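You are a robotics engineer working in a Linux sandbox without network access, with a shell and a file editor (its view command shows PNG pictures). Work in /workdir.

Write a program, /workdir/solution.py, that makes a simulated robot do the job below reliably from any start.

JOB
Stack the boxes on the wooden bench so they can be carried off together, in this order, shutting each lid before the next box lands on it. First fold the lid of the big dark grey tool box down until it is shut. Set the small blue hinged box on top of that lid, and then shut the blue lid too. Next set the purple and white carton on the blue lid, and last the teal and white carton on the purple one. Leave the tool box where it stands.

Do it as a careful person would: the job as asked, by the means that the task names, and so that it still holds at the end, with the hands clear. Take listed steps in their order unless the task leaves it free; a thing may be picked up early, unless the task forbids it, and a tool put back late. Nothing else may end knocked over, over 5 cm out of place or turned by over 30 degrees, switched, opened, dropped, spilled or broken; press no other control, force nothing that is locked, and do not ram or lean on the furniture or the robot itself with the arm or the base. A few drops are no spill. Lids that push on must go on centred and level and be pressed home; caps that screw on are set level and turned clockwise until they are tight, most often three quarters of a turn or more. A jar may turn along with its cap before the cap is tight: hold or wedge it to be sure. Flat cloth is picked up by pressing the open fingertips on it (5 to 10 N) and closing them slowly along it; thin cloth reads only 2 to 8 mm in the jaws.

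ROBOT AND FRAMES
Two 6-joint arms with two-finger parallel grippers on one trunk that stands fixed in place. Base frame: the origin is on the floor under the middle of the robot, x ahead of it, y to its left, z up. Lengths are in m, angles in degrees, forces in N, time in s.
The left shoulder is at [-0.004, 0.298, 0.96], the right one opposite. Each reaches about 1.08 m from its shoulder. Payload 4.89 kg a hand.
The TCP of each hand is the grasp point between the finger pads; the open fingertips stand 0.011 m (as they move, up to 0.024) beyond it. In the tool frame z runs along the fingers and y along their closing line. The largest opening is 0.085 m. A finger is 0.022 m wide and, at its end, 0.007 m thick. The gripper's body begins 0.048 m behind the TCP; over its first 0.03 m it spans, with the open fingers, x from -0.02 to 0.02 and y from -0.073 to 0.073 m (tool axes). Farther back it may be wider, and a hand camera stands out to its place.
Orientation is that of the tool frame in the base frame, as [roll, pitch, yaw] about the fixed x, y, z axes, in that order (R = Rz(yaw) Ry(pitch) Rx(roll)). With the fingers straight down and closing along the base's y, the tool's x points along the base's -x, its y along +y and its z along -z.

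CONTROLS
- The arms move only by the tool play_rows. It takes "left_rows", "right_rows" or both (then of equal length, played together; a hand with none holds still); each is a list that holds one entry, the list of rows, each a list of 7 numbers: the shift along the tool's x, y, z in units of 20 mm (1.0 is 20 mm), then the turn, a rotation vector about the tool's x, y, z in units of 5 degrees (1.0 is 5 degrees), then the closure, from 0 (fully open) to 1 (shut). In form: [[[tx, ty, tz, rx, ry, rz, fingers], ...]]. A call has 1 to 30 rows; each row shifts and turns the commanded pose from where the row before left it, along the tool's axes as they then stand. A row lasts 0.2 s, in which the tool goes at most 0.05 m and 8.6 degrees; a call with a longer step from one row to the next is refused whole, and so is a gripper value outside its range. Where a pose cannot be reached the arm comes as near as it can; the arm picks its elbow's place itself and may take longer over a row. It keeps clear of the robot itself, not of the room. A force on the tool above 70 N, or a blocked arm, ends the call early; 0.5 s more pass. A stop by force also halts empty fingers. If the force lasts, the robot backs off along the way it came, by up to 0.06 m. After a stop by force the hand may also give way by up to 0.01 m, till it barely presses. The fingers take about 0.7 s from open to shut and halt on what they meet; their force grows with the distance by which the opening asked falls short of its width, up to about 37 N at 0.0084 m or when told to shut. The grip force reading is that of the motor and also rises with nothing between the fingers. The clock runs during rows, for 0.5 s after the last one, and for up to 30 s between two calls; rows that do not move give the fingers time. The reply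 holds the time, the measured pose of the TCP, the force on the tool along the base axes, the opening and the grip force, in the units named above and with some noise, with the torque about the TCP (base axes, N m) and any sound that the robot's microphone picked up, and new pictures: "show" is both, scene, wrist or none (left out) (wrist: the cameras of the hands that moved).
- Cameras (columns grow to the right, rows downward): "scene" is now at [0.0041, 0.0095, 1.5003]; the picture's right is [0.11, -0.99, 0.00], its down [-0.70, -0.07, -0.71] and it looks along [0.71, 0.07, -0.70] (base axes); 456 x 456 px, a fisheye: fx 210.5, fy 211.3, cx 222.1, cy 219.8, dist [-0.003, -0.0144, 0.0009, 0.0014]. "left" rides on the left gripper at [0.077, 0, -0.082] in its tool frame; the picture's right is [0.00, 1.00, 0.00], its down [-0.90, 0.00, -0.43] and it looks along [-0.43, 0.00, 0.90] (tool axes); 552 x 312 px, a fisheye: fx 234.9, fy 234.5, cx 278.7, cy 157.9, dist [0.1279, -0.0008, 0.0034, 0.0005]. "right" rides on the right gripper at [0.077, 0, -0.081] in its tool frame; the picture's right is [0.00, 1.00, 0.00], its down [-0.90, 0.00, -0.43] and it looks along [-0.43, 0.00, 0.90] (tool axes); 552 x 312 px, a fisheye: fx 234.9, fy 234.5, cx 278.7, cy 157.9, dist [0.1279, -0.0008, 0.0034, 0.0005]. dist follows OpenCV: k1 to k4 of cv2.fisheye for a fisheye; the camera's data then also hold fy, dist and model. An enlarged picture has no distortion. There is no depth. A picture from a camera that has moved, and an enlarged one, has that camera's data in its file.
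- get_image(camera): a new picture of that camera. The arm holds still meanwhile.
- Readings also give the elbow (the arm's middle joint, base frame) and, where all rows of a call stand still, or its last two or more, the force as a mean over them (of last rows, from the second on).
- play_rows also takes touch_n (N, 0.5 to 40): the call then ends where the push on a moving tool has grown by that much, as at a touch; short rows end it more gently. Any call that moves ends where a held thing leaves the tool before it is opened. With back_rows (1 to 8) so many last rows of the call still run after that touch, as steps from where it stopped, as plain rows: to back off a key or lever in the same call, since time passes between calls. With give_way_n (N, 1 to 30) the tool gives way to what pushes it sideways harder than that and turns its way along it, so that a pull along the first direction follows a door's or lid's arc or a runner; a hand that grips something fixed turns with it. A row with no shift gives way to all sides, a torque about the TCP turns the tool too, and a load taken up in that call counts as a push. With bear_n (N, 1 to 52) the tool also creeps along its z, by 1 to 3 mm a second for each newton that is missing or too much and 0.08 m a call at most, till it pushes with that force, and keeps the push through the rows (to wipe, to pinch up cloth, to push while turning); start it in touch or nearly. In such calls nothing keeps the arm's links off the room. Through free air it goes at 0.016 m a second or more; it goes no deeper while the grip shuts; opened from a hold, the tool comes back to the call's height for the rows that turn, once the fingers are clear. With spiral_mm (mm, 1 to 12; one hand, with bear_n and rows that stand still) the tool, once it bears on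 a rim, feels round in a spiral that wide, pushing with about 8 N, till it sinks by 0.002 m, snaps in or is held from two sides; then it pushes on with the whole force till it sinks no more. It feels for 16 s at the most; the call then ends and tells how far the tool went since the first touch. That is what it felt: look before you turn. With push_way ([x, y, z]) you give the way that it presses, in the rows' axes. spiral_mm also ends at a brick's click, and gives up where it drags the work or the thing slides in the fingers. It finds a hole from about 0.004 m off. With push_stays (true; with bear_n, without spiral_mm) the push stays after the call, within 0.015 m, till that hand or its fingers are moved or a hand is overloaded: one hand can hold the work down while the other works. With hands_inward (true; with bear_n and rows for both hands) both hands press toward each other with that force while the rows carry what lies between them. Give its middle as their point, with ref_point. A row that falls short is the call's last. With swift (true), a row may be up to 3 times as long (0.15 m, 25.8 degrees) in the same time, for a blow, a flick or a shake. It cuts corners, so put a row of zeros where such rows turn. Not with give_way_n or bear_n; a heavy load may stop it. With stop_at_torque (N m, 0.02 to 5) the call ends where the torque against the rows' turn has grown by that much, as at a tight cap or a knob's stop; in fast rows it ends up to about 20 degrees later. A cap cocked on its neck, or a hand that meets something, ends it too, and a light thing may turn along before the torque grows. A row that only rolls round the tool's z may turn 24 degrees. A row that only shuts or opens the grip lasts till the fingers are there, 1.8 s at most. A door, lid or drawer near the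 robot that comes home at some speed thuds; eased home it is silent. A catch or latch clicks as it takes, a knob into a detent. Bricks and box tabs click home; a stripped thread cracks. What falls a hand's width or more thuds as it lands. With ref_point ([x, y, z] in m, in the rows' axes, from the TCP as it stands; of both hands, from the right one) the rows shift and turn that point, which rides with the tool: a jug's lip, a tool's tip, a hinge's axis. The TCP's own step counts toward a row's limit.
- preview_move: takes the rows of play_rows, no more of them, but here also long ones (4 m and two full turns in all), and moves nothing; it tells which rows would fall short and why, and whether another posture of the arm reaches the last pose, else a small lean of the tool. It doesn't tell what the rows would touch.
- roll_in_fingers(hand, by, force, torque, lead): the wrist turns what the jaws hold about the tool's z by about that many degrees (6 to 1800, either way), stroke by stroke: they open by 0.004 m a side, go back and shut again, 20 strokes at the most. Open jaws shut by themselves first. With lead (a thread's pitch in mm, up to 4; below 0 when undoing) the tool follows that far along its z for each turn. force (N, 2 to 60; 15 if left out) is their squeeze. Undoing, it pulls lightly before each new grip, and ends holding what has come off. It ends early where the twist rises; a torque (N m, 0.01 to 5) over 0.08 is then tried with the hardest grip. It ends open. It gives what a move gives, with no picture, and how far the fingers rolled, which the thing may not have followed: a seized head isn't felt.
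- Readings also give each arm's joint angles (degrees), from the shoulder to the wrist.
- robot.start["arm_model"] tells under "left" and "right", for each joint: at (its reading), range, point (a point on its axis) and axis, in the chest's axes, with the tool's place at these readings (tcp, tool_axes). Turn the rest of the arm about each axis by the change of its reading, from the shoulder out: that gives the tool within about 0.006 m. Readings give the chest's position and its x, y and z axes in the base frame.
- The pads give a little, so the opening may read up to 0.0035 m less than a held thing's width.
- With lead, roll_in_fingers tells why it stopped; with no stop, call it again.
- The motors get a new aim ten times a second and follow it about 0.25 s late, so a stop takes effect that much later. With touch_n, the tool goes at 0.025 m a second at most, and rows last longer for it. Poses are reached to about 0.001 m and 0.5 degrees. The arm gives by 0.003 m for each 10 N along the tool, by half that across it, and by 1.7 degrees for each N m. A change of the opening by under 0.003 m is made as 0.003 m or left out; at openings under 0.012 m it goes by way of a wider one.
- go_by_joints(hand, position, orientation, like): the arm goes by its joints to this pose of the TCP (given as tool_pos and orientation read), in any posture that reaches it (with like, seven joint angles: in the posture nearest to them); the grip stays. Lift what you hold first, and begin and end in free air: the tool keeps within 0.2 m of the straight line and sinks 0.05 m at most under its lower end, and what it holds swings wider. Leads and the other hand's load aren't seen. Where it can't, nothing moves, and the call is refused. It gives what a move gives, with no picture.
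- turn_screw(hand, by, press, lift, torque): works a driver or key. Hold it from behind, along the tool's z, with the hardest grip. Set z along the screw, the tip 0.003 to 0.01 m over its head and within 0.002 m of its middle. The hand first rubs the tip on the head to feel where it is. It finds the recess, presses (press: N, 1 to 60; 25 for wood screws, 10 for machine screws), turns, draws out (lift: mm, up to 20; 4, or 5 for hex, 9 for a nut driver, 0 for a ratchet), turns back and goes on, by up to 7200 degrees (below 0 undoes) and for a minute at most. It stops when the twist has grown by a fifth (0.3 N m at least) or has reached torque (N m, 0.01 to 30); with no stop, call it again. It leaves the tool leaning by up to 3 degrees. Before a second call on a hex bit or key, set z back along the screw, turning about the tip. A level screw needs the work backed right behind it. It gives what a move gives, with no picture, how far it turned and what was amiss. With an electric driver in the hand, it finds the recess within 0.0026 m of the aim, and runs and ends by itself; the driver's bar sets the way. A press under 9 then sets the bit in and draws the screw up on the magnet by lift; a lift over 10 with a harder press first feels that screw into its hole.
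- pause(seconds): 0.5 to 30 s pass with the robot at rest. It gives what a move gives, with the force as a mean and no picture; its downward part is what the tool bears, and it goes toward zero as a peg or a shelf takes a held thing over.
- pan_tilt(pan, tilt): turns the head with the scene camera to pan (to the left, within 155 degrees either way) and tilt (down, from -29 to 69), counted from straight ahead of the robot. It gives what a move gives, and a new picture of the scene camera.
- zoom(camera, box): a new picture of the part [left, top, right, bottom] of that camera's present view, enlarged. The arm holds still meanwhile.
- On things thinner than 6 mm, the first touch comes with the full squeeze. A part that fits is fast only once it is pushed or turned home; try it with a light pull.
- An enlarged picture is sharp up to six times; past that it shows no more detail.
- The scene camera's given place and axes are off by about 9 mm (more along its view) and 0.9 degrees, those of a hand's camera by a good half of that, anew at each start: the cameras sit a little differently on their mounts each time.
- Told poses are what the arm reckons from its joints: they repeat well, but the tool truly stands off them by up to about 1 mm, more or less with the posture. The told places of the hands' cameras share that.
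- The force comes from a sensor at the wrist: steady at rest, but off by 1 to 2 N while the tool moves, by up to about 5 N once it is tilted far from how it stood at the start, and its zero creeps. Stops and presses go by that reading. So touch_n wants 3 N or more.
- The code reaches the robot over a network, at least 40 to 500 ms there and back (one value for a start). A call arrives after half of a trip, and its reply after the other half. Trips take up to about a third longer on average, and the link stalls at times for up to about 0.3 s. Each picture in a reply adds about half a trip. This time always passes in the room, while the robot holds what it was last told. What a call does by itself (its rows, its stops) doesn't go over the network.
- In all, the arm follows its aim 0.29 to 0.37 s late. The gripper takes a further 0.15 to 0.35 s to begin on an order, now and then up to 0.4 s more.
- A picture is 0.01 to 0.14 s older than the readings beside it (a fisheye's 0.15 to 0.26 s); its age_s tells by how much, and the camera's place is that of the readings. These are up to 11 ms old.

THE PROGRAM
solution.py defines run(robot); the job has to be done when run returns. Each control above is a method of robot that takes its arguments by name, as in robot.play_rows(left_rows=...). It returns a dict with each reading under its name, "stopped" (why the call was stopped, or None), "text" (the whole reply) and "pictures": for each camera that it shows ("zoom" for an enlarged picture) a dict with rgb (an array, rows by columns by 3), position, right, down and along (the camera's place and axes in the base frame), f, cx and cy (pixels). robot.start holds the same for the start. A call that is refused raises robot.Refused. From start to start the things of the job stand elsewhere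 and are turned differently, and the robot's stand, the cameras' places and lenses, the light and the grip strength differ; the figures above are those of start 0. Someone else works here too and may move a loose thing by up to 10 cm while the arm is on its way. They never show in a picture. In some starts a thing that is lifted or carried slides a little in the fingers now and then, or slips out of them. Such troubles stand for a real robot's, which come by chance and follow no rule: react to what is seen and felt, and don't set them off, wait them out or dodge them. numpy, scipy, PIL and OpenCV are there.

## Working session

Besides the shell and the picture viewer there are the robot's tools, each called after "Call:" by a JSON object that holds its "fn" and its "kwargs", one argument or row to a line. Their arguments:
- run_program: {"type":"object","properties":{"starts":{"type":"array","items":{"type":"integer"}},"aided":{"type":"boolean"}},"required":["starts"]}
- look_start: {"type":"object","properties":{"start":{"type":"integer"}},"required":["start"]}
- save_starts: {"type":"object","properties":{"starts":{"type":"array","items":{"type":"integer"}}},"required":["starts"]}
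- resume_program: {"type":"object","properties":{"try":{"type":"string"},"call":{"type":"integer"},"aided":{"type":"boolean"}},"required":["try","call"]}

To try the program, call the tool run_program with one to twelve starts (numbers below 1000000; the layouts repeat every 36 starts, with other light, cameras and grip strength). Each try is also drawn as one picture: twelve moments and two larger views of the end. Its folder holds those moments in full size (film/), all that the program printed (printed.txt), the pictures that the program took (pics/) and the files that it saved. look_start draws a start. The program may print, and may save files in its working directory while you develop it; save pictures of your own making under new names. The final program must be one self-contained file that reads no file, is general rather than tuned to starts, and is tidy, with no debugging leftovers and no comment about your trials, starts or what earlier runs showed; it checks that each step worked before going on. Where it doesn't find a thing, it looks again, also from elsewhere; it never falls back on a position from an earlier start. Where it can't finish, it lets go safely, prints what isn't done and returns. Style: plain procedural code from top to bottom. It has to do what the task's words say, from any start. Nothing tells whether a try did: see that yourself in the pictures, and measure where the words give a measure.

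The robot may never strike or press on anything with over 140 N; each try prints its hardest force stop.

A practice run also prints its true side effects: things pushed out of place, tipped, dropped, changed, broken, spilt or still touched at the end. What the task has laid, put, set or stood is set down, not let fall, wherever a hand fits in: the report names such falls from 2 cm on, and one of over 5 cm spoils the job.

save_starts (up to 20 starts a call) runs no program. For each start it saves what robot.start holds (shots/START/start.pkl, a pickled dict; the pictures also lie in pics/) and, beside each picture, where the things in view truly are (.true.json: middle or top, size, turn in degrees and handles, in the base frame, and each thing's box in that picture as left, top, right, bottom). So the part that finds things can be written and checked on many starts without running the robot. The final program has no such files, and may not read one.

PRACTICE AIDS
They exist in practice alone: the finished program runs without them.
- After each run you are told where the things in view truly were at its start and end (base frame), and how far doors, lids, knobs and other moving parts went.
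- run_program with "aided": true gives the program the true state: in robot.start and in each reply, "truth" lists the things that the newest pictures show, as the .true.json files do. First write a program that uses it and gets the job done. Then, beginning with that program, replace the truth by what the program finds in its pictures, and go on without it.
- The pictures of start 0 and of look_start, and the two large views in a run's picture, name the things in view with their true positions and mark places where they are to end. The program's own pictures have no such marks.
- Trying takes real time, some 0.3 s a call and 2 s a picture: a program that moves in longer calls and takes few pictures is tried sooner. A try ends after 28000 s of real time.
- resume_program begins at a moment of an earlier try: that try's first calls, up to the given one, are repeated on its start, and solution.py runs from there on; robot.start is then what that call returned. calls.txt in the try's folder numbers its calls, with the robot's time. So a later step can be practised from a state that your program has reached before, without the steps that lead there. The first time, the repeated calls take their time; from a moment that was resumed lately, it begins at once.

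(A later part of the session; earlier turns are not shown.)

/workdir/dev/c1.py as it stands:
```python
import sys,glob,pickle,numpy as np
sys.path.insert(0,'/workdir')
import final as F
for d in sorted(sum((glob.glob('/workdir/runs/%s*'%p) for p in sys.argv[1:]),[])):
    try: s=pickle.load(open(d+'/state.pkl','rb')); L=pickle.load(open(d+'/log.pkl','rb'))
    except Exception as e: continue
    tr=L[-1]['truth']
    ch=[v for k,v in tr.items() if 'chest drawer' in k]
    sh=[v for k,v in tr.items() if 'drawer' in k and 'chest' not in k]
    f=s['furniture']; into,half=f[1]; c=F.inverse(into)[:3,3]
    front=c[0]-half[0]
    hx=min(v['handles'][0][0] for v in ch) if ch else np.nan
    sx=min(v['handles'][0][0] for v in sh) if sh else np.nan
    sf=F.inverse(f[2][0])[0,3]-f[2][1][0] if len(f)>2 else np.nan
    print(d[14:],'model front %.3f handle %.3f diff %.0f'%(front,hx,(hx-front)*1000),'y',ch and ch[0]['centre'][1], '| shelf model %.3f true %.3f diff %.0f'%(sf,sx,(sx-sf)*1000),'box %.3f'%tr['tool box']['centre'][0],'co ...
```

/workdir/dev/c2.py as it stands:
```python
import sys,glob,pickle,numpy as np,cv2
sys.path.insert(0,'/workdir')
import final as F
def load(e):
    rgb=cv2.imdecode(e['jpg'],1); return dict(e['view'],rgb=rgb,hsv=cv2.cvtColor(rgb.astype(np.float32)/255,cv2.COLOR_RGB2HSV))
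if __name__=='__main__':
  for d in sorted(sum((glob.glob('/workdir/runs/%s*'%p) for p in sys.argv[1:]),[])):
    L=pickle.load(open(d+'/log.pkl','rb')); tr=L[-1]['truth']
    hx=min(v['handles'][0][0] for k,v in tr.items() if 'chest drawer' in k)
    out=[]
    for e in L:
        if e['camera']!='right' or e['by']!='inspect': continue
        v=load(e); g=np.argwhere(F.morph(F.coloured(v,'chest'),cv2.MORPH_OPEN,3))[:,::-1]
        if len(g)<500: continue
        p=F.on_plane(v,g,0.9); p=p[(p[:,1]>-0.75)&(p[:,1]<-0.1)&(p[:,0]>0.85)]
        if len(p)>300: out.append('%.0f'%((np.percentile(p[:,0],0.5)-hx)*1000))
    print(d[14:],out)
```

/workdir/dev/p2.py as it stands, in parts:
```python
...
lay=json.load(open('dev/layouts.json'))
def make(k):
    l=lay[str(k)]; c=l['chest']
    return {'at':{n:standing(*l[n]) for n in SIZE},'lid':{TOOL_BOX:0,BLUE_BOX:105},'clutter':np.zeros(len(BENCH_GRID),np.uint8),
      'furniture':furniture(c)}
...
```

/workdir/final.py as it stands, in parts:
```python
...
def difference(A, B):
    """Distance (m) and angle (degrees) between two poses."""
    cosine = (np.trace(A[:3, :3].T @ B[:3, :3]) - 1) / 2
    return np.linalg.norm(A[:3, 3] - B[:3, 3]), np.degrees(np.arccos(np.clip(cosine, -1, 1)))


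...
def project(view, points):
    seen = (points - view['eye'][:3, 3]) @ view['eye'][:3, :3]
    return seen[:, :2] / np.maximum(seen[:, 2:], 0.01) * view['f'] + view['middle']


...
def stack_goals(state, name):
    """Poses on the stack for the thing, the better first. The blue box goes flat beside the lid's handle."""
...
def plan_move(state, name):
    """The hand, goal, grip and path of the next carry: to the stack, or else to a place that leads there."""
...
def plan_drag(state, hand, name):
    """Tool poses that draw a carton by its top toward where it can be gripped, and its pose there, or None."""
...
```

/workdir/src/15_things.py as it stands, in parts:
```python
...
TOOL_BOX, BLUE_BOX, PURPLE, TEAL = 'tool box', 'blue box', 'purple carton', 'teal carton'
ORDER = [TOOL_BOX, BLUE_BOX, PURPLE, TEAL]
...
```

Call:
{"fn": "run_program", "kwargs": {
  "starts": [34,35,0,2,3,4,5,7,8,13,27,17],
  "aided": true
}}

```text
start 34: the program ran to its end; ended at 365 s after 167 calls; force stops 0; side effects: none; picture: runs/035_start34/film.png
truly, at the start (base frame, m): second tool box lid middle [0.896, 0.1, 1.117], turned to 105.0 degrees (shut 0.0, open 105.0); lunch box middle [0.8, -0.396, 0.921], turned -165.0 degrees; lunch box lid middle [0.829, -0.504, 1.01], turned to 105.0 degrees (shut 0.0, open 105.0); staple carton middle [0.654, 0.471, 0.922], turned -118.0 degrees; anchor carton middle [0.933, 0.473, 0.922], turned 94.0 degrees
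truly, at the end (base frame, m): second tool box lid middle [0.72, 0.1, 1.067], turned to -0.0 degrees (shut 0.0, open 105.0); lunch box middle [0.715, -0.054, 1.101], turned -3.0 degrees; lunch box lid middle [0.714, -0.057, 1.146], turned to -0.0 degrees (shut 0.0, open 105.0); staple carton middle [0.716, -0.046, 1.176], turned 162.0 degrees; anchor carton middle [0.716, -0.047, 1.221], turned 162.0 degrees
truly, parts that move: second tool box lid turns from 0 (shut) to 105 (open) degrees: 105 at the start, -0 to 105 on the way, -0 at the end; lunch box lid turns from 0 (shut) to 105 (open) degrees: 105 at the start, -0 to 105 on the way, -0 at the end; key blank drawer slides from 0 (shut) to 160 (open) mm: 0 at the start, 0 to 0 on the way, 0 at the end; cord cleat drawer slides from 0 (shut) to 160 (open) mm: 0 at the start, 0 to 0 on the way, 0 at the end; mending plate drawer slides from 0 (shut) to 160 (open) mm: 0 at the start, 0 to 0 on the way, 0 at the end; top fitting chest drawer slides from 0 (shut) to 215 (open) mm: 0 at the start, 0 to 0 on the way, 0 at the end; second fitting chest drawer slides from 0 (shut) to 215 (open) mm: 0 at the start, 0 to 0 on the way, 0 at the end; third fitting chest drawer slides from 0 (shut) to 215 (open) mm: 0 at the start, 0 to 0 on the way, 0 at the end
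The boxes are shut and stacked.

start 35: the program ran to its end; ended at 326 s after 153 calls; force stops 0; side effects: none; picture: runs/035_start35/film.png
truly, at the start (base frame, m): second tool box lid middle [0.96, 0.05, 1.117], turned to 105.0 degrees (shut 0.0, open 105.0); lunch box middle [0.812, -0.495, 0.921], turned -8.0 degrees; lunch box lid middle [0.828, -0.384, 1.01], turned to 105.0 degrees (shut 0.0, open 105.0); staple carton middle [0.762, 0.528, 0.922], turned -69.0 degrees; anchor carton middle [0.998, 0.299, 0.922], turned 158.0 degrees
truly, at the end (base frame, m): second tool box lid middle [0.783, 0.05, 1.067], turned to -0.0 degrees (shut 0.0, open 105.0); lunch box middle [0.777, -0.105, 1.101], turned -2.0 degrees; lunch box lid middle [0.777, -0.108, 1.147], turned to -0.0 degrees (shut 0.0, open 105.0); staple carton middle [0.782, -0.095, 1.176], turned 163.0 degrees; anchor carton middle [0.78, -0.095, 1.221], turned 163.0 degrees
truly, parts that move: second tool box lid turns from 0 (shut) to 105 (open) degrees: 105 at the start, -0 to 105 on the way, -0 at the end; lunch box lid turns from 0 (shut) to 105 (open) degrees: 105 at the start, -0 to 105 on the way, -0 at the end; key blank drawer slides from 0 (shut) to 160 (open) mm: -0 at the start, -0 to -0 on the way, -0 at the end; cord cleat drawer slides from 0 (shut) to 160 (open) mm: 0 at the start, 0 to 0 on the way, 0 at the end; mending plate drawer slides from 0 (shut) to 160 (open) mm: -0 at the start, -0 to -0 on the way, -0 at the end; top fitting chest drawer slides from 0 (shut) to 215 (open) mm: 0 at the start, 0 to 0 on the way, 0 at the end; second fitting chest drawer slides from 0 (shut) to 215 (open) mm: 0 at the start, 0 to 0 on the way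, 0 at the end; third fitting chest drawer slides from 0 (shut) to 215 (open) mm: 0 at the start, 0 to 0 on the way, 0 at the end
The boxes are shut and stacked.

start 0: the program ran to its end; ended at 452 s after 179 calls; force stops 0; side effects: none; picture: runs/035_start0/film.png
truly, at the start (base frame, m): second tool box lid middle [0.99, 0.1, 1.117], turned to 105.0 degrees (shut 0.0, open 105.0); lunch box middle [0.695, -0.445, 0.921], turned 81.0 degrees; lunch box lid middle [0.584, -0.428, 1.01], turned to 105.0 degrees (shut 0.0, open 105.0); staple carton middle [0.975, 0.422, 0.922], turned 49.0 degrees; anchor carton middle [0.713, 0.374, 0.922], turned 113.0 degrees
truly, at the end (base frame, m): second tool box lid middle [0.813, 0.1, 1.067], turned to -0.0 degrees (shut 0.0, open 105.0); lunch box middle [0.812, -0.057, 1.101], turned -2.0 degrees; lunch box lid middle [0.812, -0.059, 1.146], turned to -0.0 degrees (shut 0.0, open 105.0); staple carton middle [0.814, -0.049, 1.176], turned -17.0 degrees; anchor carton middle [0.812, -0.048, 1.221], turned 163.0 degrees
truly, parts that move: second tool box lid turns from 0 (shut) to 105 (open) degrees: 105 at the start, -0 to 105 on the way, -0 at the end; lunch box lid turns from 0 (shut) to 105 (open) degrees: 105 at the start, -0 to 105 on the way, -0 at the end; key blank drawer slides from 0 (shut) to 160 (open) mm: -0 at the start, -0 to -0 on the way, -0 at the end; cord cleat drawer slides from 0 (shut) to 160 (open) mm: 0 at the start, 0 to 0 on the way, 0 at the end; mending plate drawer slides from 0 (shut) to 160 (open) mm: -0 at the start, -0 to -0 on the way, -0 at the end; stair button drawer slides from 0 (shut) to 160 (open) mm: 0 at the start, 0 to 0 on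 the way, 0 at the end; hinge pin drawer slides from 0 (shut) to 160 (open) mm: 0 at the start, 0 to 0 on the way, 0 at the end; top fitting chest drawer slides from 0 (shut) to 215 (open) mm: 0 at the start, 0 to 0 on the way, 0 at the end
The boxes are shut and stacked.

start 2: the program ran to its end; ended at 295 s after 141 calls; force stops 0; side effects: none; picture: runs/035_start2/film.png
truly, at the start (base frame, m): second tool box lid middle [0.961, 0.1, 1.117], turned to 105.0 degrees (shut 0.0, open 105.0); lunch box middle [0.744, -0.411, 0.921], turned 128.0 degrees; lunch box lid middle [0.656, -0.48, 1.01], turned to 105.0 degrees (shut 0.0, open 105.0); staple carton middle [0.637, 0.391, 0.922], turned 162.0 degrees; anchor carton middle [0.68, 0.546, 0.922], turned 13.0 degrees
truly, at the end (base frame, m): second tool box lid middle [0.784, 0.1, 1.067], turned to -0.0 degrees (shut 0.0, open 105.0); lunch box middle [0.779, -0.053, 1.101], turned -3.0 degrees; lunch box lid middle [0.779, -0.056, 1.147], turned to -0.0 degrees (shut 0.0, open 105.0); staple carton middle [0.781, -0.042, 1.176], turned 161.0 degrees; anchor carton middle [0.778, -0.042, 1.221], turned -19.0 degrees
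truly, parts that move: second tool box lid turns from 0 (shut) to 105 (open) degrees: 105 at the start, -0 to 105 on the way, -0 at the end; lunch box lid turns from 0 (shut) to 105 (open) degrees: 105 at the start, -0 to 105 on the way, -0 at the end; top fitting chest drawer slides from 0 (shut) to 215 (open) mm: 0 at the start, 0 to 0 on the way, 0 at the end; key blank drawer slides from 0 (shut) to 160 (open) mm: -0 at the start, -0 to -0 on the way, -0 at the end; cord cleat drawer slides from 0 (shut) to 160 (open) mm: 0 at the start, 0 to 0 on the way, 0 at the end; mending plate drawer slides from 0 (shut) to 160 (open) mm: -0 at the start, -0 to -0 on the way, -0 at the end; closet rod socket drawer slides from 0 (shut) to 160 (open) mm: 0 at the start, 0 to 0 on the way, 0 at the end; stair button drawer slides from 0 (shut) to 160 (open) mm: 0 at the start, 0 to 0 on the way, 0 at the end
The boxes are shut and stacked.

start 3: the program ran to its end; ended at 420 s after 172 calls; force stops 0; side effects: none; picture: runs/035_start3/film.png
truly, at the start (base frame, m): second tool box lid middle [0.945, -0.028, 1.117], turned to 105.0 degrees (shut 0.0, open 105.0); lunch box middle [0.778, -0.592, 0.921], turned 29.0 degrees; lunch box lid middle [0.724, -0.494, 1.01], turned to 105.0 degrees (shut 0.0, open 105.0); staple carton middle [0.66, 0.469, 0.922], turned -128.0 degrees; anchor carton middle [0.698, 0.236, 0.922], turned 14.0 degrees
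truly, at the end (base frame, m): second tool box lid middle [0.769, -0.026, 1.067], turned to -0.0 degrees (shut 0.0, open 105.0); lunch box middle [0.765, -0.18, 1.101], turned 0.0 degrees; lunch box lid middle [0.765, -0.182, 1.146], turned to -0.0 degrees (shut 0.0, open 105.0); staple carton middle [0.766, -0.171, 1.176], turned 150.0 degrees; anchor carton middle [0.768, -0.172, 1.221], turned 150.0 degrees
truly, parts that move: second tool box lid turns from 0 (shut) to 105 (open) degrees: 105 at the start, -0 to 105 on the way, -0 at the end; lunch box lid turns from 0 (shut) to 105 (open) degrees: 105 at the start, -0 to 105 on the way, -0 at the end; key blank drawer slides from 0 (shut) to 160 (open) mm: -0 at the start, -0 to -0 on the way, -0 at the end; cord cleat drawer slides from 0 (shut) to 160 (open) mm: 0 at the start, 0 to 0 on the way, 0 at the end; mending plate drawer slides from 0 (shut) to 160 (open) mm: -0 at the start, -0 to -0 on the way, -0 at the end; top fitting chest drawer slides from 0 (shut) to 215 (open) mm: 0 at the start, 0 to 0 on the way, 0 at the end; second fitting chest drawer slides from 0 (shut) to 215 (open) mm: 0 at the start, 0 to 0 on the way, 0 at the end; third fitting chest drawer slides from 0 (shut) to 215 (open) mm: 0 at the start, 0 to 0 on the way, 0 at the end
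The boxes are shut and stacked.

start 4: the program ran to its end; ended at 371 s after 151 calls; force stops 0; side effects: none; picture: runs/035_start4/film.png
truly, at the start (base frame, m): second tool box lid middle [0.945, 0.131, 1.117], turned to 105.0 degrees (shut 0.0, open 105.0); lunch box middle [0.731, -0.37, 0.921], turned 167.0 degrees; lunch box lid middle [0.705, -0.479, 1.01], turned to 105.0 degrees (shut 0.0, open 105.0); staple carton middle [0.732, 0.565, 0.922], turned 154.0 degrees; anchor carton middle [0.842, 0.399, 0.922], turned 17.0 degrees
truly, at the end (base frame, m): second tool box lid middle [0.769, 0.131, 1.067], turned to -0.0 degrees (shut 0.0, open 105.0); lunch box middle [0.764, -0.029, 1.101], turned -2.0 degrees; lunch box lid middle [0.764, -0.032, 1.146], turned to -0.0 degrees (shut 0.0, open 105.0); staple carton middle [0.767, -0.016, 1.176], turned 163.0 degrees; anchor carton middle [0.766, -0.015, 1.221], turned -16.0 degrees
truly, parts that move: second tool box lid turns from 0 (shut) to 105 (open) degrees: 105 at the start, -0 to 105 on the way, -0 at the end; lunch box lid turns from 0 (shut) to 105 (open) degrees: 105 at the start, -0 to 105 on the way, -0 at the end; key blank drawer slides from 0 (shut) to 160 (open) mm: -0 at the start, -0 to -0 on the way, -0 at the end; cord cleat drawer slides from 0 (shut) to 160 (open) mm: 0 at the start, 0 to 0 on the way, 0 at the end; mending plate drawer slides from 0 (shut) to 160 (open) mm: -0 at the start, -0 to -0 on the way, -0 at the end; closet rod socket drawer slides from 0 (shut) to 160 (open) mm: -0 at the start, -0 to -0 on the way, -0 at the end; stair button drawer slides from 0 (shut) to 160 (open) mm: 0 at the start, 0 to 0 on the way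, 0 at the end; top fitting chest drawer slides from 0 (shut) to 215 (open) mm: 0 at the start, 0 to 0 on the way, 0 at the end
The boxes are shut and stacked.

start 5: the program ran to its end; ended at 329 s after 139 calls; force stops 0; side effects: none; picture: runs/035_start5/film.png
truly, at the start (base frame, m): second tool box lid middle [0.945, 0.133, 1.117], turned to 105.0 degrees (shut 0.0, open 105.0); lunch box middle [0.73, -0.326, 0.921], turned 171.0 degrees; lunch box lid middle [0.713, -0.437, 1.01], turned to 105.0 degrees (shut 0.0, open 105.0); staple carton middle [0.714, 0.484, 0.922], turned 98.0 degrees; anchor carton middle [0.811, 0.482, 0.922], turned -69.0 degrees
truly, at the end (base frame, m): second tool box lid middle [0.768, 0.133, 1.067], turned to -0.0 degrees (shut 0.0, open 105.0); lunch box middle [0.764, -0.024, 1.101], turned -3.0 degrees; lunch box lid middle [0.764, -0.027, 1.146], turned to -0.0 degrees (shut 0.0, open 105.0); staple carton middle [0.765, -0.015, 1.176], turned -33.0 degrees; anchor carton middle [0.764, -0.013, 1.221], turned -33.0 degrees
truly, parts that move: second tool box lid turns from 0 (shut) to 105 (open) degrees: 105 at the start, -0 to 105 on the way, -0 at the end; lunch box lid turns from 0 (shut) to 105 (open) degrees: 105 at the start, -0 to 105 on the way, -0 at the end; key blank drawer slides from 0 (shut) to 160 (open) mm: -0 at the start, -0 to -0 on the way, -0 at the end; cord cleat drawer slides from 0 (shut) to 160 (open) mm: 0 at the start, 0 to 0 on the way, 0 at the end; mending plate drawer slides from 0 (shut) to 160 (open) mm: -0 at the start, -0 to -0 on the way, -0 at the end; closet rod socket drawer slides from 0 (shut) to 160 (open) mm: -0 at the start, -0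 to -0 on the way, -0 at the end; stair button drawer slides from 0 (shut) to 160 (open) mm: 0 at the start, 0 to 0 on the way, 0 at the end; top fitting chest drawer slides from 0 (shut) to 215 (open) mm: 0 at the start, 0 to 0 on the way, 0 at the end
The boxes are shut and stacked.

start 7: the program ran to its end; ended at 316 s after 150 calls; force stops 0; side effects: none; picture: runs/035_start7/film.png
truly, at the start (base frame, m): second tool box lid middle [0.945, 0.138, 1.117], turned to 105.0 degrees (shut 0.0, open 105.0); lunch box middle [0.753, -0.289, 0.921], turned -81.0 degrees; lunch box lid middle [0.863, -0.272, 1.01], turned to 105.0 degrees (shut 0.0, open 105.0); staple carton middle [0.659, 0.683, 0.922], turned -151.0 degrees; anchor carton middle [0.962, 0.479, 0.922], turned -54.0 degrees
truly, at the end (base frame, m): second tool box lid middle [0.769, 0.138, 1.067], turned to -0.0 degrees (shut 0.0, open 105.0); lunch box middle [0.765, -0.017, 1.101], turned -2.0 degrees; lunch box lid middle [0.764, -0.02, 1.146], turned to -0.0 degrees (shut 0.0, open 105.0); staple carton middle [0.768, -0.009, 1.176], turned 163.0 degrees; anchor carton middle [0.766, -0.009, 1.221], turned -16.0 degrees
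truly, parts that move: second tool box lid turns from 0 (shut) to 105 (open) degrees: 105 at the start, -0 to 105 on the way, -0 at the end; lunch box lid turns from 0 (shut) to 105 (open) degrees: 105 at the start, -0 to 105 on the way, -0 at the end; key blank drawer slides from 0 (shut) to 160 (open) mm: -0 at the start, -0 to -0 on the way, -0 at the end; cord cleat drawer slides from 0 (shut) to 160 (open) mm: 0 at the start, 0 to 0 on the way, 0 at the end; mending plate drawer slides from 0 (shut) to 160 (open) mm: -0 at the start, -0 to -0 on the way, -0 at the end; closet rod socket drawer slides from 0 (shut) to 160 (open) mm: -0 at the start, -0 to -0 on the way, -0 at the end; stair button drawer slides from 0 (shut) to 160 (open) mm: 0 at the start, 0 to 0 on the way, 0 at the end; hinge pin drawer slides from 0 (shut) to 160 (open) mm: 0 at the start, 0 to 0 on the way, 0 at the end
The boxes are shut and stacked.

start 8: the program ran to its end; ended at 454 s after 204 calls; force stops 0; side effects: none; picture: runs/035_start8/film.png
truly, at the start (base frame, m): second tool box lid middle [0.995, 0.11, 1.117], turned to 105.0 degrees (shut 0.0, open 105.0); lunch box middle [0.772, -0.408, 0.921], turned 136.0 degrees; lunch box lid middle [0.695, -0.489, 1.01], turned to 105.0 degrees (shut 0.0, open 105.0); staple carton middle [0.72, 0.502, 0.922], turned -41.0 degrees; anchor carton middle [0.746, 0.616, 0.922], turned -20.0 degrees
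truly, at the end (base frame, m): second tool box lid middle [0.818, 0.11, 1.067], turned to -0.0 degrees (shut 0.0, open 105.0); lunch box middle [0.812, -0.044, 1.101], turned -3.0 degrees; lunch box lid middle [0.812, -0.046, 1.147], turned to -0.0 degrees (shut 0.0, open 105.0); staple carton middle [0.813, -0.037, 1.176], turned 162.0 degrees; anchor carton middle [0.812, -0.038, 1.221], turned 162.0 degrees
truly, parts that move: second tool box lid turns from 0 (shut) to 105 (open) degrees: 105 at the start, -0 to 105 on the way, -0 at the end; lunch box lid turns from 0 (shut) to 105 (open) degrees: 105 at the start, -0 to 105 on the way, -0 at the end; key blank drawer slides from 0 (shut) to 160 (open) mm: -0 at the start, -0 to -0 on the way, -0 at the end; cord cleat drawer slides from 0 (shut) to 160 (open) mm: 0 at the start, 0 to 0 on the way, 0 at the end; mending plate drawer slides from 0 (shut) to 160 (open) mm: -0 at the start, -0 to -0 on the way, -0 at the end; closet rod socket drawer slides from 0 (shut) to 160 (open) mm: -0 at the start, -0 to -0 on the way, -0 at the end; stair button drawer slides from 0 (shut) to 160 (open) mm: 0 at the start, 0 to 0 on the way, 0 at the end; hinge pin drawer slides from 0 (shut) to 160 (open) mm: 0 at the start, 0 to 0 on the way, 0 at the end
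The boxes are shut and stacked.

start 13: the program ran to its end; ended at 386 s after 171 calls; force stops 0; side effects: none; picture: runs/035_start13/film.png
truly, at the start (base frame, m): second tool box lid middle [0.996, 0.05, 1.117], turned to 105.0 degrees (shut 0.0, open 105.0); lunch box middle [0.705, -0.345, 0.921], turned -153.0 degrees; lunch box lid middle [0.756, -0.445, 1.01], turned to 105.0 degrees (shut 0.0, open 105.0); staple carton middle [0.639, 0.144, 0.922], turned 98.0 degrees; anchor carton middle [0.975, 0.356, 0.922], turned 91.0 degrees
truly, at the end (base frame, m): second tool box lid middle [0.819, 0.05, 1.067], turned to -0.0 degrees (shut 0.0, open 105.0); lunch box middle [0.82, -0.111, 1.101], turned -2.0 degrees; lunch box lid middle [0.82, -0.113, 1.146], turned to -0.0 degrees (shut 0.0, open 105.0); staple carton middle [0.822, -0.1, 1.176], turned 163.0 degrees; anchor carton middle [0.822, -0.1, 1.221], turned 163.0 degrees
truly, parts that move: second tool box lid turns from 0 (shut) to 105 (open) degrees: 105 at the start, -0 to 105 on the way, -0 at the end; lunch box lid turns from 0 (shut) to 105 (open) degrees: 105 at the start, -0 to 105 on the way, -0 at the end; key blank drawer slides from 0 (shut) to 160 (open) mm: -0 at the start, -0 to -0 on the way, -0 at the end; cord cleat drawer slides from 0 (shut) to 160 (open) mm: 0 at the start, 0 to 0 on the way, 0 at the end; mending plate drawer slides from 0 (shut) to 160 (open) mm: 0 at the start, 0 to 0 on the way, 0 at the end; closet rod socket drawer slides from 0 (shut) to 160 (open) mm: -0 at the start, -0 to -0 on the way, -0 at the end; stair button drawer slides from 0 (shut) to 160 (open) mm: 0 at the start, 0 to 0 on the way, 0 at the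 end; hinge pin drawer slides from 0 (shut) to 160 (open) mm: 0 at the start, 0 to 0 on the way, 0 at the end
The boxes are shut and stacked.

start 27: the program ran to its end; ended at 421 s after 174 calls; force stops 0; side effects: none; picture: runs/035_start27/film.png
truly, at the start (base frame, m): second tool box lid middle [1.004, 0.1, 1.117], turned to 105.0 degrees (shut 0.0, open 105.0); lunch box middle [0.788, -0.5, 0.921], turned -123.0 degrees; lunch box lid middle [0.882, -0.561, 1.01], turned to 105.0 degrees (shut 0.0, open 105.0); staple carton middle [0.751, 0.48, 0.922], turned 122.0 degrees
truly, at the end (base frame, m): second tool box lid middle [0.827, 0.1, 1.067], turned to -0.0 degrees (shut 0.0, open 105.0); lunch box middle [0.827, -0.058, 1.101], turned -1.0 degrees; lunch box lid middle [0.827, -0.061, 1.146], turned to -0.0 degrees (shut 0.0, open 105.0); staple carton middle [0.829, -0.046, 1.176], turned 163.0 degrees; anchor carton middle [0.829, -0.048, 1.221], turned 163.0 degrees
truly, parts that move: second tool box lid turns from 0 (shut) to 105 (open) degrees: 105 at the start, -0 to 105 on the way, -0 at the end; lunch box lid turns from 0 (shut) to 105 (open) degrees: 105 at the start, -0 to 105 on the way, -0 at the end; key blank drawer slides from 0 (shut) to 160 (open) mm: 0 at the start, 0 to 0 on the way, 0 at the end; cord cleat drawer slides from 0 (shut) to 160 (open) mm: 0 at the start, 0 to 0 on the way, 0 at the end; mending plate drawer slides from 0 (shut) to 160 (open) mm: -0 at the start, -0 to -0 on the way, -0 at the end; closet rod socket drawer slides from 0 (shut) to 160 (open) mm: -0 at the start, -0 to -0 on the way, -0 at the end; stair button drawer slides from 0 (shut) to 160 (open)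 mm: 0 at the start, 0 to 0 on the way, 0 at the end; top fitting chest drawer slides from 0 (shut) to 215 (open) mm: 0 at the start, 0 to 0 on the way, 0 at the end
The boxes are shut and stacked.

start 17: the program ran to its end; ended at 376 s after 149 calls; force stops 0; side effects: none; picture: runs/035_start17/film.png
truly, at the start (base frame, m): second tool box lid middle [0.895, 0.092, 1.117], turned to 105.0 degrees (shut 0.0, open 105.0); lunch box middle [0.673, -0.421, 0.921], turned 38.0 degrees; lunch box lid middle [0.605, -0.333, 1.01], turned to 105.0 degrees (shut 0.0, open 105.0); staple carton middle [0.632, 0.597, 0.922], turned 138.0 degrees; anchor carton middle [0.914, 0.436, 0.922], turned -133.0 degrees
truly, at the end (base frame, m): second tool box lid middle [0.718, 0.092, 1.067], turned to -0.0 degrees (shut 0.0, open 105.0); lunch box middle [0.714, -0.064, 1.101], turned -2.0 degrees; lunch box lid middle [0.714, -0.067, 1.146], turned to -0.0 degrees (shut 0.0, open 105.0); staple carton middle [0.718, -0.055, 1.176], turned 164.0 degrees; anchor carton middle [0.721, -0.056, 1.221], turned 164.0 degrees
truly, parts that move: second tool box lid turns from 0 (shut) to 105 (open) degrees: 105 at the start, -0 to 105 on the way, -0 at the end; lunch box lid turns from 0 (shut) to 105 (open) degrees: 105 at the start, -0 to 105 on the way, -0 at the end; top fitting chest drawer slides from 0 (shut) to 215 (open) mm: 0 at the start, 0 to 0 on the way, 0 at the end; second fitting chest drawer slides from 0 (shut) to 215 (open) mm: 0 at the start, 0 to 0 on the way, 0 at the end; key blank drawer slides from 0 (shut) to 160 (open) mm: -0 at the start, -0 to -0 on the way, -0 at the end; cord cleat drawer slides from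 0 (shut) to 160 (open) mm: 0 at the start, 0 to 0 on the way, 0 at the end; mending plate drawer slides from 0 (shut) to 160 (open) mm: 0 at the start, 0 to 0 on the way, 0 at the end; closet rod socket drawer slides from 0 (shut) to 160 (open) mm: -0 at the start, -0 to -0 on the way, -0 at the end
The boxes are shut and stacked.
```

```bash
cd /workdir; python3 dev/sm.py 035; python3 dev/c1.py 035; python3 dev/lv.py 035_start0 dev/out.png 2 450 find_furniture calibrate
```

```text
035_start0 b:R0 p:L15b p:L30 SLIP6 p:L30 t:L35
035_start13 b:R0 p:L35 noplan drag(-6.3 1.0 0.5 yaw 0.2) t:L5L t:R30
035_start17 b:R0 p:L15 NOTAKE p:L15 t:L20
035_start2 b:R0 p:L25 t:L30
035_start27 b:R0 p:L30 SLIP9 thud p:L30 noplan drag(0.9 0.7 0.5 yaw 0.4) t:L35
035_start3 b:R0 p:L35 noplan drag(4.2 2.9 0.5 yaw -0.3) t:L10L t:R15
035_start34 b:R0b SLIP19 b:R0 p:L15 noplan drag(-2.1 -2.8 0.5 yaw -4.2) t:L20
035_start35 b:R0 p:L30 NOTAKE p:L30 t:L35
035_start4 b:R0 p:L20 noplan drag(0.7 1.8 0.5 yaw -0.2) t:L25
035_start5 b:R0 p:L20 t:L25
035_start7 b:R0 p:L20 NOTAKE p:L20 t:L25
035_start8 b:R0 p:L30 SLIP5 p:L30 t:L35 SLIP7 t:L35 SLIP14 thud t:L35
035_start0 model front 0.948 handle 0.958 diff 10 y -0.4 | shelf model 1.063 true 1.078 diff 15 box 0.814 corr [ 13. -17. -15.]
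035_start13 model front 0.956 handle 0.958 diff 2 y -0.45 | shelf model 1.071 true 1.078 diff 7 box 0.820 corr [ 8.  4. 18.]
035_start17 model front 0.900 handle 0.908 diff 8 y -0.45 | shelf model 1.015 true 1.028 diff 13 box 0.719 corr [4. 9. 1.]
035_start2 model front 0.902 handle 0.908 diff 6 y -0.4 | shelf model 1.017 true 1.028 diff 11 box 0.785 corr [-6.  6.  2.]
035_start27 model front 0.949 handle 0.958 diff 9 y -0.4 | shelf model 1.064 true 1.078 diff 14 box 0.828 corr [ -5.  -6. -20.]
035_start3 model front 0.950 handle 0.958 diff 8 y -0.5 | shelf model 1.065 true 1.078 diff 13 box 0.770 corr [ -6. -29.  -5.]
035_start34 model front 0.951 handle 0.958 diff 7 y -0.4 | shelf model 1.066 true 1.078 diff 12 box 0.721 corr [19.  4. -7.]
035_start35 model front 1.009 handle 1.008 diff -1 y -0.45 | shelf model 1.124 true 1.128 diff 4 box 0.784 corr [-15.   3.   0.]
035_start4 model front 0.948 handle 0.958 diff 10 y -0.4 | shelf model 1.063 true 1.078 diff 15 box 0.770 corr [ 2. 18. -8.]
035_start5 model front 0.958 handle 0.958 diff -0 y -0.4 | shelf model 1.073 true 1.078 diff 5 box 0.770 corr [ 19.   5. -23.]
035_start7 model front 0.954 handle 0.958 diff 4 y -0.4 | shelf model 1.069 true 1.078 diff 9 box 0.770 corr [ -6. -12. -22.]
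035_start8 model front 1.008 handle 1.008 diff 0 y -0.45 | shelf model 1.123 true 1.128 diff 5 box 0.819 corr [ 1. -9. -1.]
(900, 900, 3)
```

View /workdir/runs/035_start8/film.png

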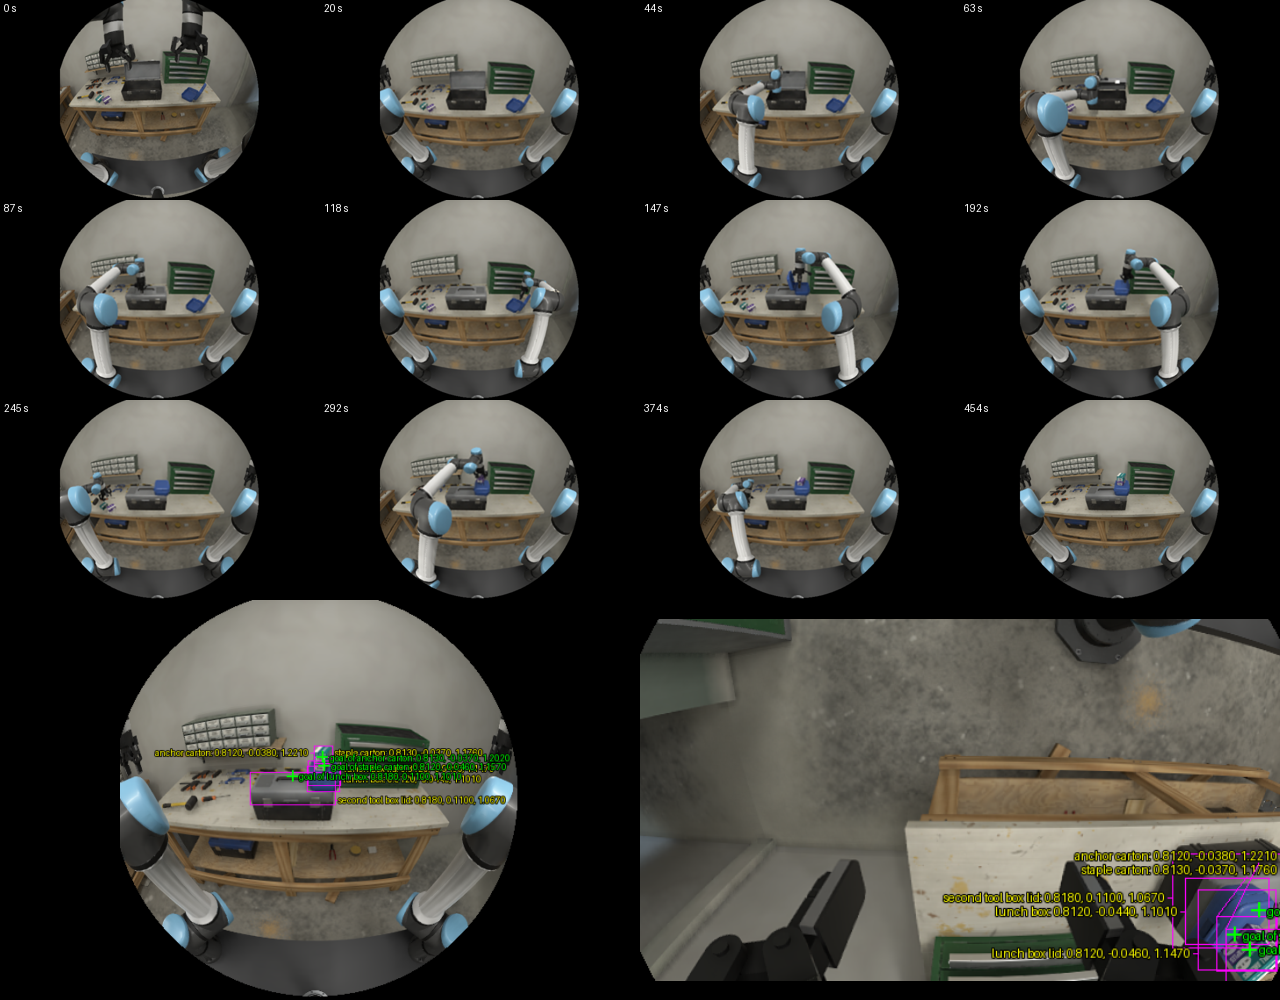

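```bash
cd /workdir && cat > dev/p4.py <<'E'
import sys; sys.path.insert(0,'/workdir/dev')
from p2 import *
from multiprocessing import Pool
def one(k):
    s=make(k); out='%2d edge %.3f'%(k,lay[str(k)]['chest']-0.39)
    for n in ORDER[1:]:
        for i in range(7):
            p=plan_move(s,n)
            if p:
                h,goal,g,path=p; s['at'][n]=goal; P=np.array([T[:3,3] for T in path])
                out+=' | %s n%d x %.3f/%.3f zmax %.3f'%(n[0],len(P),P[:,0].min(),min(P[0,0],P[-1,0]),P[:,2].max())
                if any(difference(goal,x)[0]<1e-6 for x in stack_goals(s,n)): break
            else:
                d=plan_drag(s,'left',n); s['at'][n]=d[1]
        s['lid'][BLUE_BOX]=0
    return out
if __name__=='__main__':
    print('\n'.join(Pool(2).map(one,range(36))))
E
python3 dev/p4.py; python3 dev/p3.py 1 6
```

```text
 0 edge 0.601 | b n57 x 0.596/0.695 zmax 1.162 | p n11 x 0.975/0.975 zmax 0.948 | p n31 x 0.815/0.815 zmax 1.202 | t n34 x 0.701/0.713 zmax 1.247
 1 edge 0.601 | b n53 x 0.633/0.733 zmax 1.162 | p n30 x 0.672/0.714 zmax 1.202 | t n26 x 0.765/0.769 zmax 1.127 | t n14 x 0.769/0.769 zmax 1.247
 2 edge 0.551 | b n49 x 0.640/0.744 zmax 1.162 | p n30 x 0.597/0.637 zmax 1.202 | t n36 x 0.680/0.680 zmax 1.247
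 3 edge 0.601 | b n25 x 0.770/0.770 zmax 1.162 | p n36 x 0.660/0.660 zmax 1.202 | t n20 x 0.684/0.706 zmax 1.127 | t n15 x 0.706/0.706 zmax 1.247
 4 edge 0.601 | b n40 x 0.722/0.731 zmax 1.162 | p n34 x 0.732/0.732 zmax 1.202 | t n31 x 0.770/0.770 zmax 1.247
 5 edge 0.601 | b n37 x 0.722/0.730 zmax 1.162 | p n32 x 0.714/0.714 zmax 1.202 | t n32 x 0.770/0.770 zmax 1.247
 6 edge 0.601 | b n35 x 0.688/0.713 zmax 1.162 | p n25 x 0.682/0.682 zmax 1.127 | p n13 x 0.751/0.751 zmax 1.202 | t n25 x 0.747/0.751 zmax 1.127 | t n15 x 0.749/0.751 zmax 1.247
 7 edge 0.601 | b n24 x 0.724/0.753 zmax 1.162 | p n38 x 0.659/0.659 zmax 1.202 | t n32 x 0.770/0.770 zmax 1.247
 8 edge 0.651 | b n47 x 0.668/0.772 zmax 1.162 | p n35 x 0.720/0.720 zmax 1.202 | t n39 x 0.738/0.746 zmax 1.247
 9 edge 0.651 | b n24 x 0.767/0.767 zmax 1.162 | p n30 x 0.767/0.767 zmax 1.202 | t n18 x 0.805/0.937 zmax 0.948 | t n31 x 0.767/0.767 zmax 1.247
10 edge 0.601 | b n25 x 0.744/0.744 zmax 1.162 | p n46 x 0.636/0.659 zmax 1.202 | t n31 x 0.770/0.770 zmax 1.247
11 edge 0.601 | b n34 x 0.689/0.744 zmax 1.162 | p n62 x 0.648/0.712 zmax 1.202 | t n26 x 0.718/0.744 zmax 1.127 | t n14 x 0.744/0.744 zmax 1.247
12 edge 0.551 | b n29 x 0.673/0.692 zmax 1.162 | p n32 x 0.782/0.782 zmax 1.202 | t n51 x 0.695/0.700 zmax 1.127 | t n15 x 0.716/0.718 zmax 1.247
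13 edge 0.601 | b n31 x 0.705/0.705 zmax 1.162 | p n25 x 0.616/0.639 zmax 1.202 | t n49 x 0.729/0.757 zmax 1.127 | t n14 x 0.757/0.757 zmax 1.247
14 edge 0.551 | b n58 x 0.600/0.702 zmax 1.162 | p n60 x 0.601/0.705 zmax 1.202 | t n38 x 0.650/0.650 zmax 1.247
15 edge 0.601 | b n20 x 0.730/0.735 zmax 1.162 | p n47 x 0.707/0.730 zmax 1.202 | t n60 x 0.659/0.761 zmax 1.247
16 edge 0.651 | b n18 x 0.846/0.846 zmax 0.983 | b n47 x 0.732/0.820 zmax 1.162 | p n30 x 0.698/0.698 zmax 1.202 | t n36 x 0.784/0.784 zmax 1.247
17 edge 0.551 | b n24 x 0.673/0.673 zmax 1.162 | p n61 x 0.632/0.632 zmax 1.202 | t n33 x 0.708/0.720 zmax 1.247
18 edge 0.601 | b n18 x 0.720/0.720 zmax 1.162 | p n32 x 0.673/0.673 zmax 1.202 | t n30 x 0.720/0.720 zmax 1.247
19 edge 0.551 | b n19 x 0.717/0.720 zmax 1.162 | p n44 x 0.613/0.613 zmax 1.202 | t n54 x 0.675/0.720 zmax 1.247
20 edge 0.601 | b n23 x 0.732/0.745 zmax 1.162 | p n6 x 0.913/0.913 zmax 0.948 | p n30 x 0.813/0.813 zmax 1.202 | t n26 x 0.745/0.749 zmax 1.127 | t n13 x 0.749/0.749 zmax 1.247
21 edge 0.601 | b n22 x 0.751/0.770 zmax 1.162 | p n32 x 0.710/0.710 zmax 1.202 | t n31 x 0.770/0.770 zmax 1.247
22 edge 0.651 | b n5 x 0.830/0.830 zmax 0.983 | b n50 x 0.696/0.765 zmax 1.162 | p n30 x 0.703/0.703 zmax 1.202 | t n31 x 0.765/0.765 zmax 1.247
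23 edge 0.601 | b n25 x 0.723/0.723 zmax 1.162 | p n57 x 0.659/0.761 zmax 1.202 | t n33 x 0.770/0.770 zmax 1.247
24 edge 0.601 | b n27 x 0.699/0.721 zmax 1.162 | p n31 x 0.691/0.726 zmax 1.202 | t n33 x 0.770/0.770 zmax 1.247
25 edge 0.551 | b n48 x 0.648/0.677 zmax 1.162 | p n45 x 0.641/0.641 zmax 1.202 | t n60 x 0.665/0.720 zmax 1.247
26 edge 0.551 | b n21 x 0.721/0.721 zmax 1.162 | p n29 x 0.753/0.753 zmax 1.202 | t n38 x 0.705/0.724 zmax 1.247
27 edge 0.601 | b n27 x 0.733/0.788 zmax 1.162 | p n32 x 0.751/0.751 zmax 1.202 | t n30 x 0.829/0.829 zmax 1.247
28 edge 0.601 | b n32 x 0.727/0.743 zmax 1.162 | p n5 x 0.900/0.900 zmax 0.948 | p n31 x 0.743/0.743 zmax 1.202 | t n31 x 0.743/0.743 zmax 1.247
29 edge 0.601 | b n36 x 0.686/0.715 zmax 1.162 | p n30 x 0.770/0.770 zmax 1.202 | t n33 x 0.770/0.770 zmax 1.247
30 edge 0.651 | b n23 x 0.767/0.767 zmax 1.162 | p n28 x 0.687/0.687 zmax 1.202 | t n31 x 0.767/0.767 zmax 1.247
31 edge 0.551 | b n44 x 0.664/0.678 zmax 1.162 | p n68 x 0.623/0.623 zmax 1.202 | t n59 x 0.656/0.678 zmax 1.247
32 edge 0.551 | b n25 x 0.719/0.720 zmax 1.162 | p n29 x 0.636/0.681 zmax 1.202 | t n31 x 0.720/0.720 zmax 1.247
33 edge 0.601 | b n19 x 0.725/0.725 zmax 1.162 | p n32 x 0.725/0.725 zmax 1.202 | t n29 x 0.725/0.725 zmax 1.247
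34 edge 0.601 | b n13 x 0.786/0.786 zmax 0.983 | b n43 x 0.719/0.721 zmax 1.162 | p n32 x 0.654/0.654 zmax 1.202 | t n33 x 0.721/0.721 zmax 1.247
35 edge 0.665 | b n24 x 0.785/0.785 zmax 1.162 | p n35 x 0.762/0.762 zmax 1.202 | t n36 x 0.710/0.785 zmax 1.247
22 [ 0.913 -0.324] -171 [ 0.148 -0.424] FAIL 0
blue box 1 of 216 slowest 1
```

```bash
cd /workdir && cat > dev/c5.py <<'E'
import sys,glob,pickle,numpy as np,cv2
sys.path.insert(0,'/workdir'); sys.path.insert(0,'/workdir/dev')
import final as F
from c2 import load
ims=[]
for n in (0,17,8):
    d=glob.glob('/workdir/runs/035_start%d'%n)[0]
    L=pickle.load(open(d+'/log.pkl','rb')); tr=L[-1]['truth']
    foot=min(v['handles'][0][0] for k,v in tr.items() if 'chest drawer' in k)+0.033
    for e in [e for e in L if e['by']=='inspect'][:1]+[e for e in L if e['by']=='find_furniture']:
        v=load(e); im=v['rgb'].copy()
        for x,c in ((foot-0.39,(255,0,0)),(foot,(255,255,0))):
            for p in F.project(v,np.array([[x,y,0.9] for y in np.arange(-0.8,0.8,0.02)])): cv2.circle(im,tuple(np.clip(p,-999,999).astype(int).tolist()),1,c,-1)
        ims.append(cv2.resize(im,(450,450)))
cv2.imwrite('dev/out.png',np.vstack([np.hstack(ims[::2]),np.hstack(ims[1::2])])[...,::-1])
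E
python3 dev/c5.py
```

```text
(no output)
```

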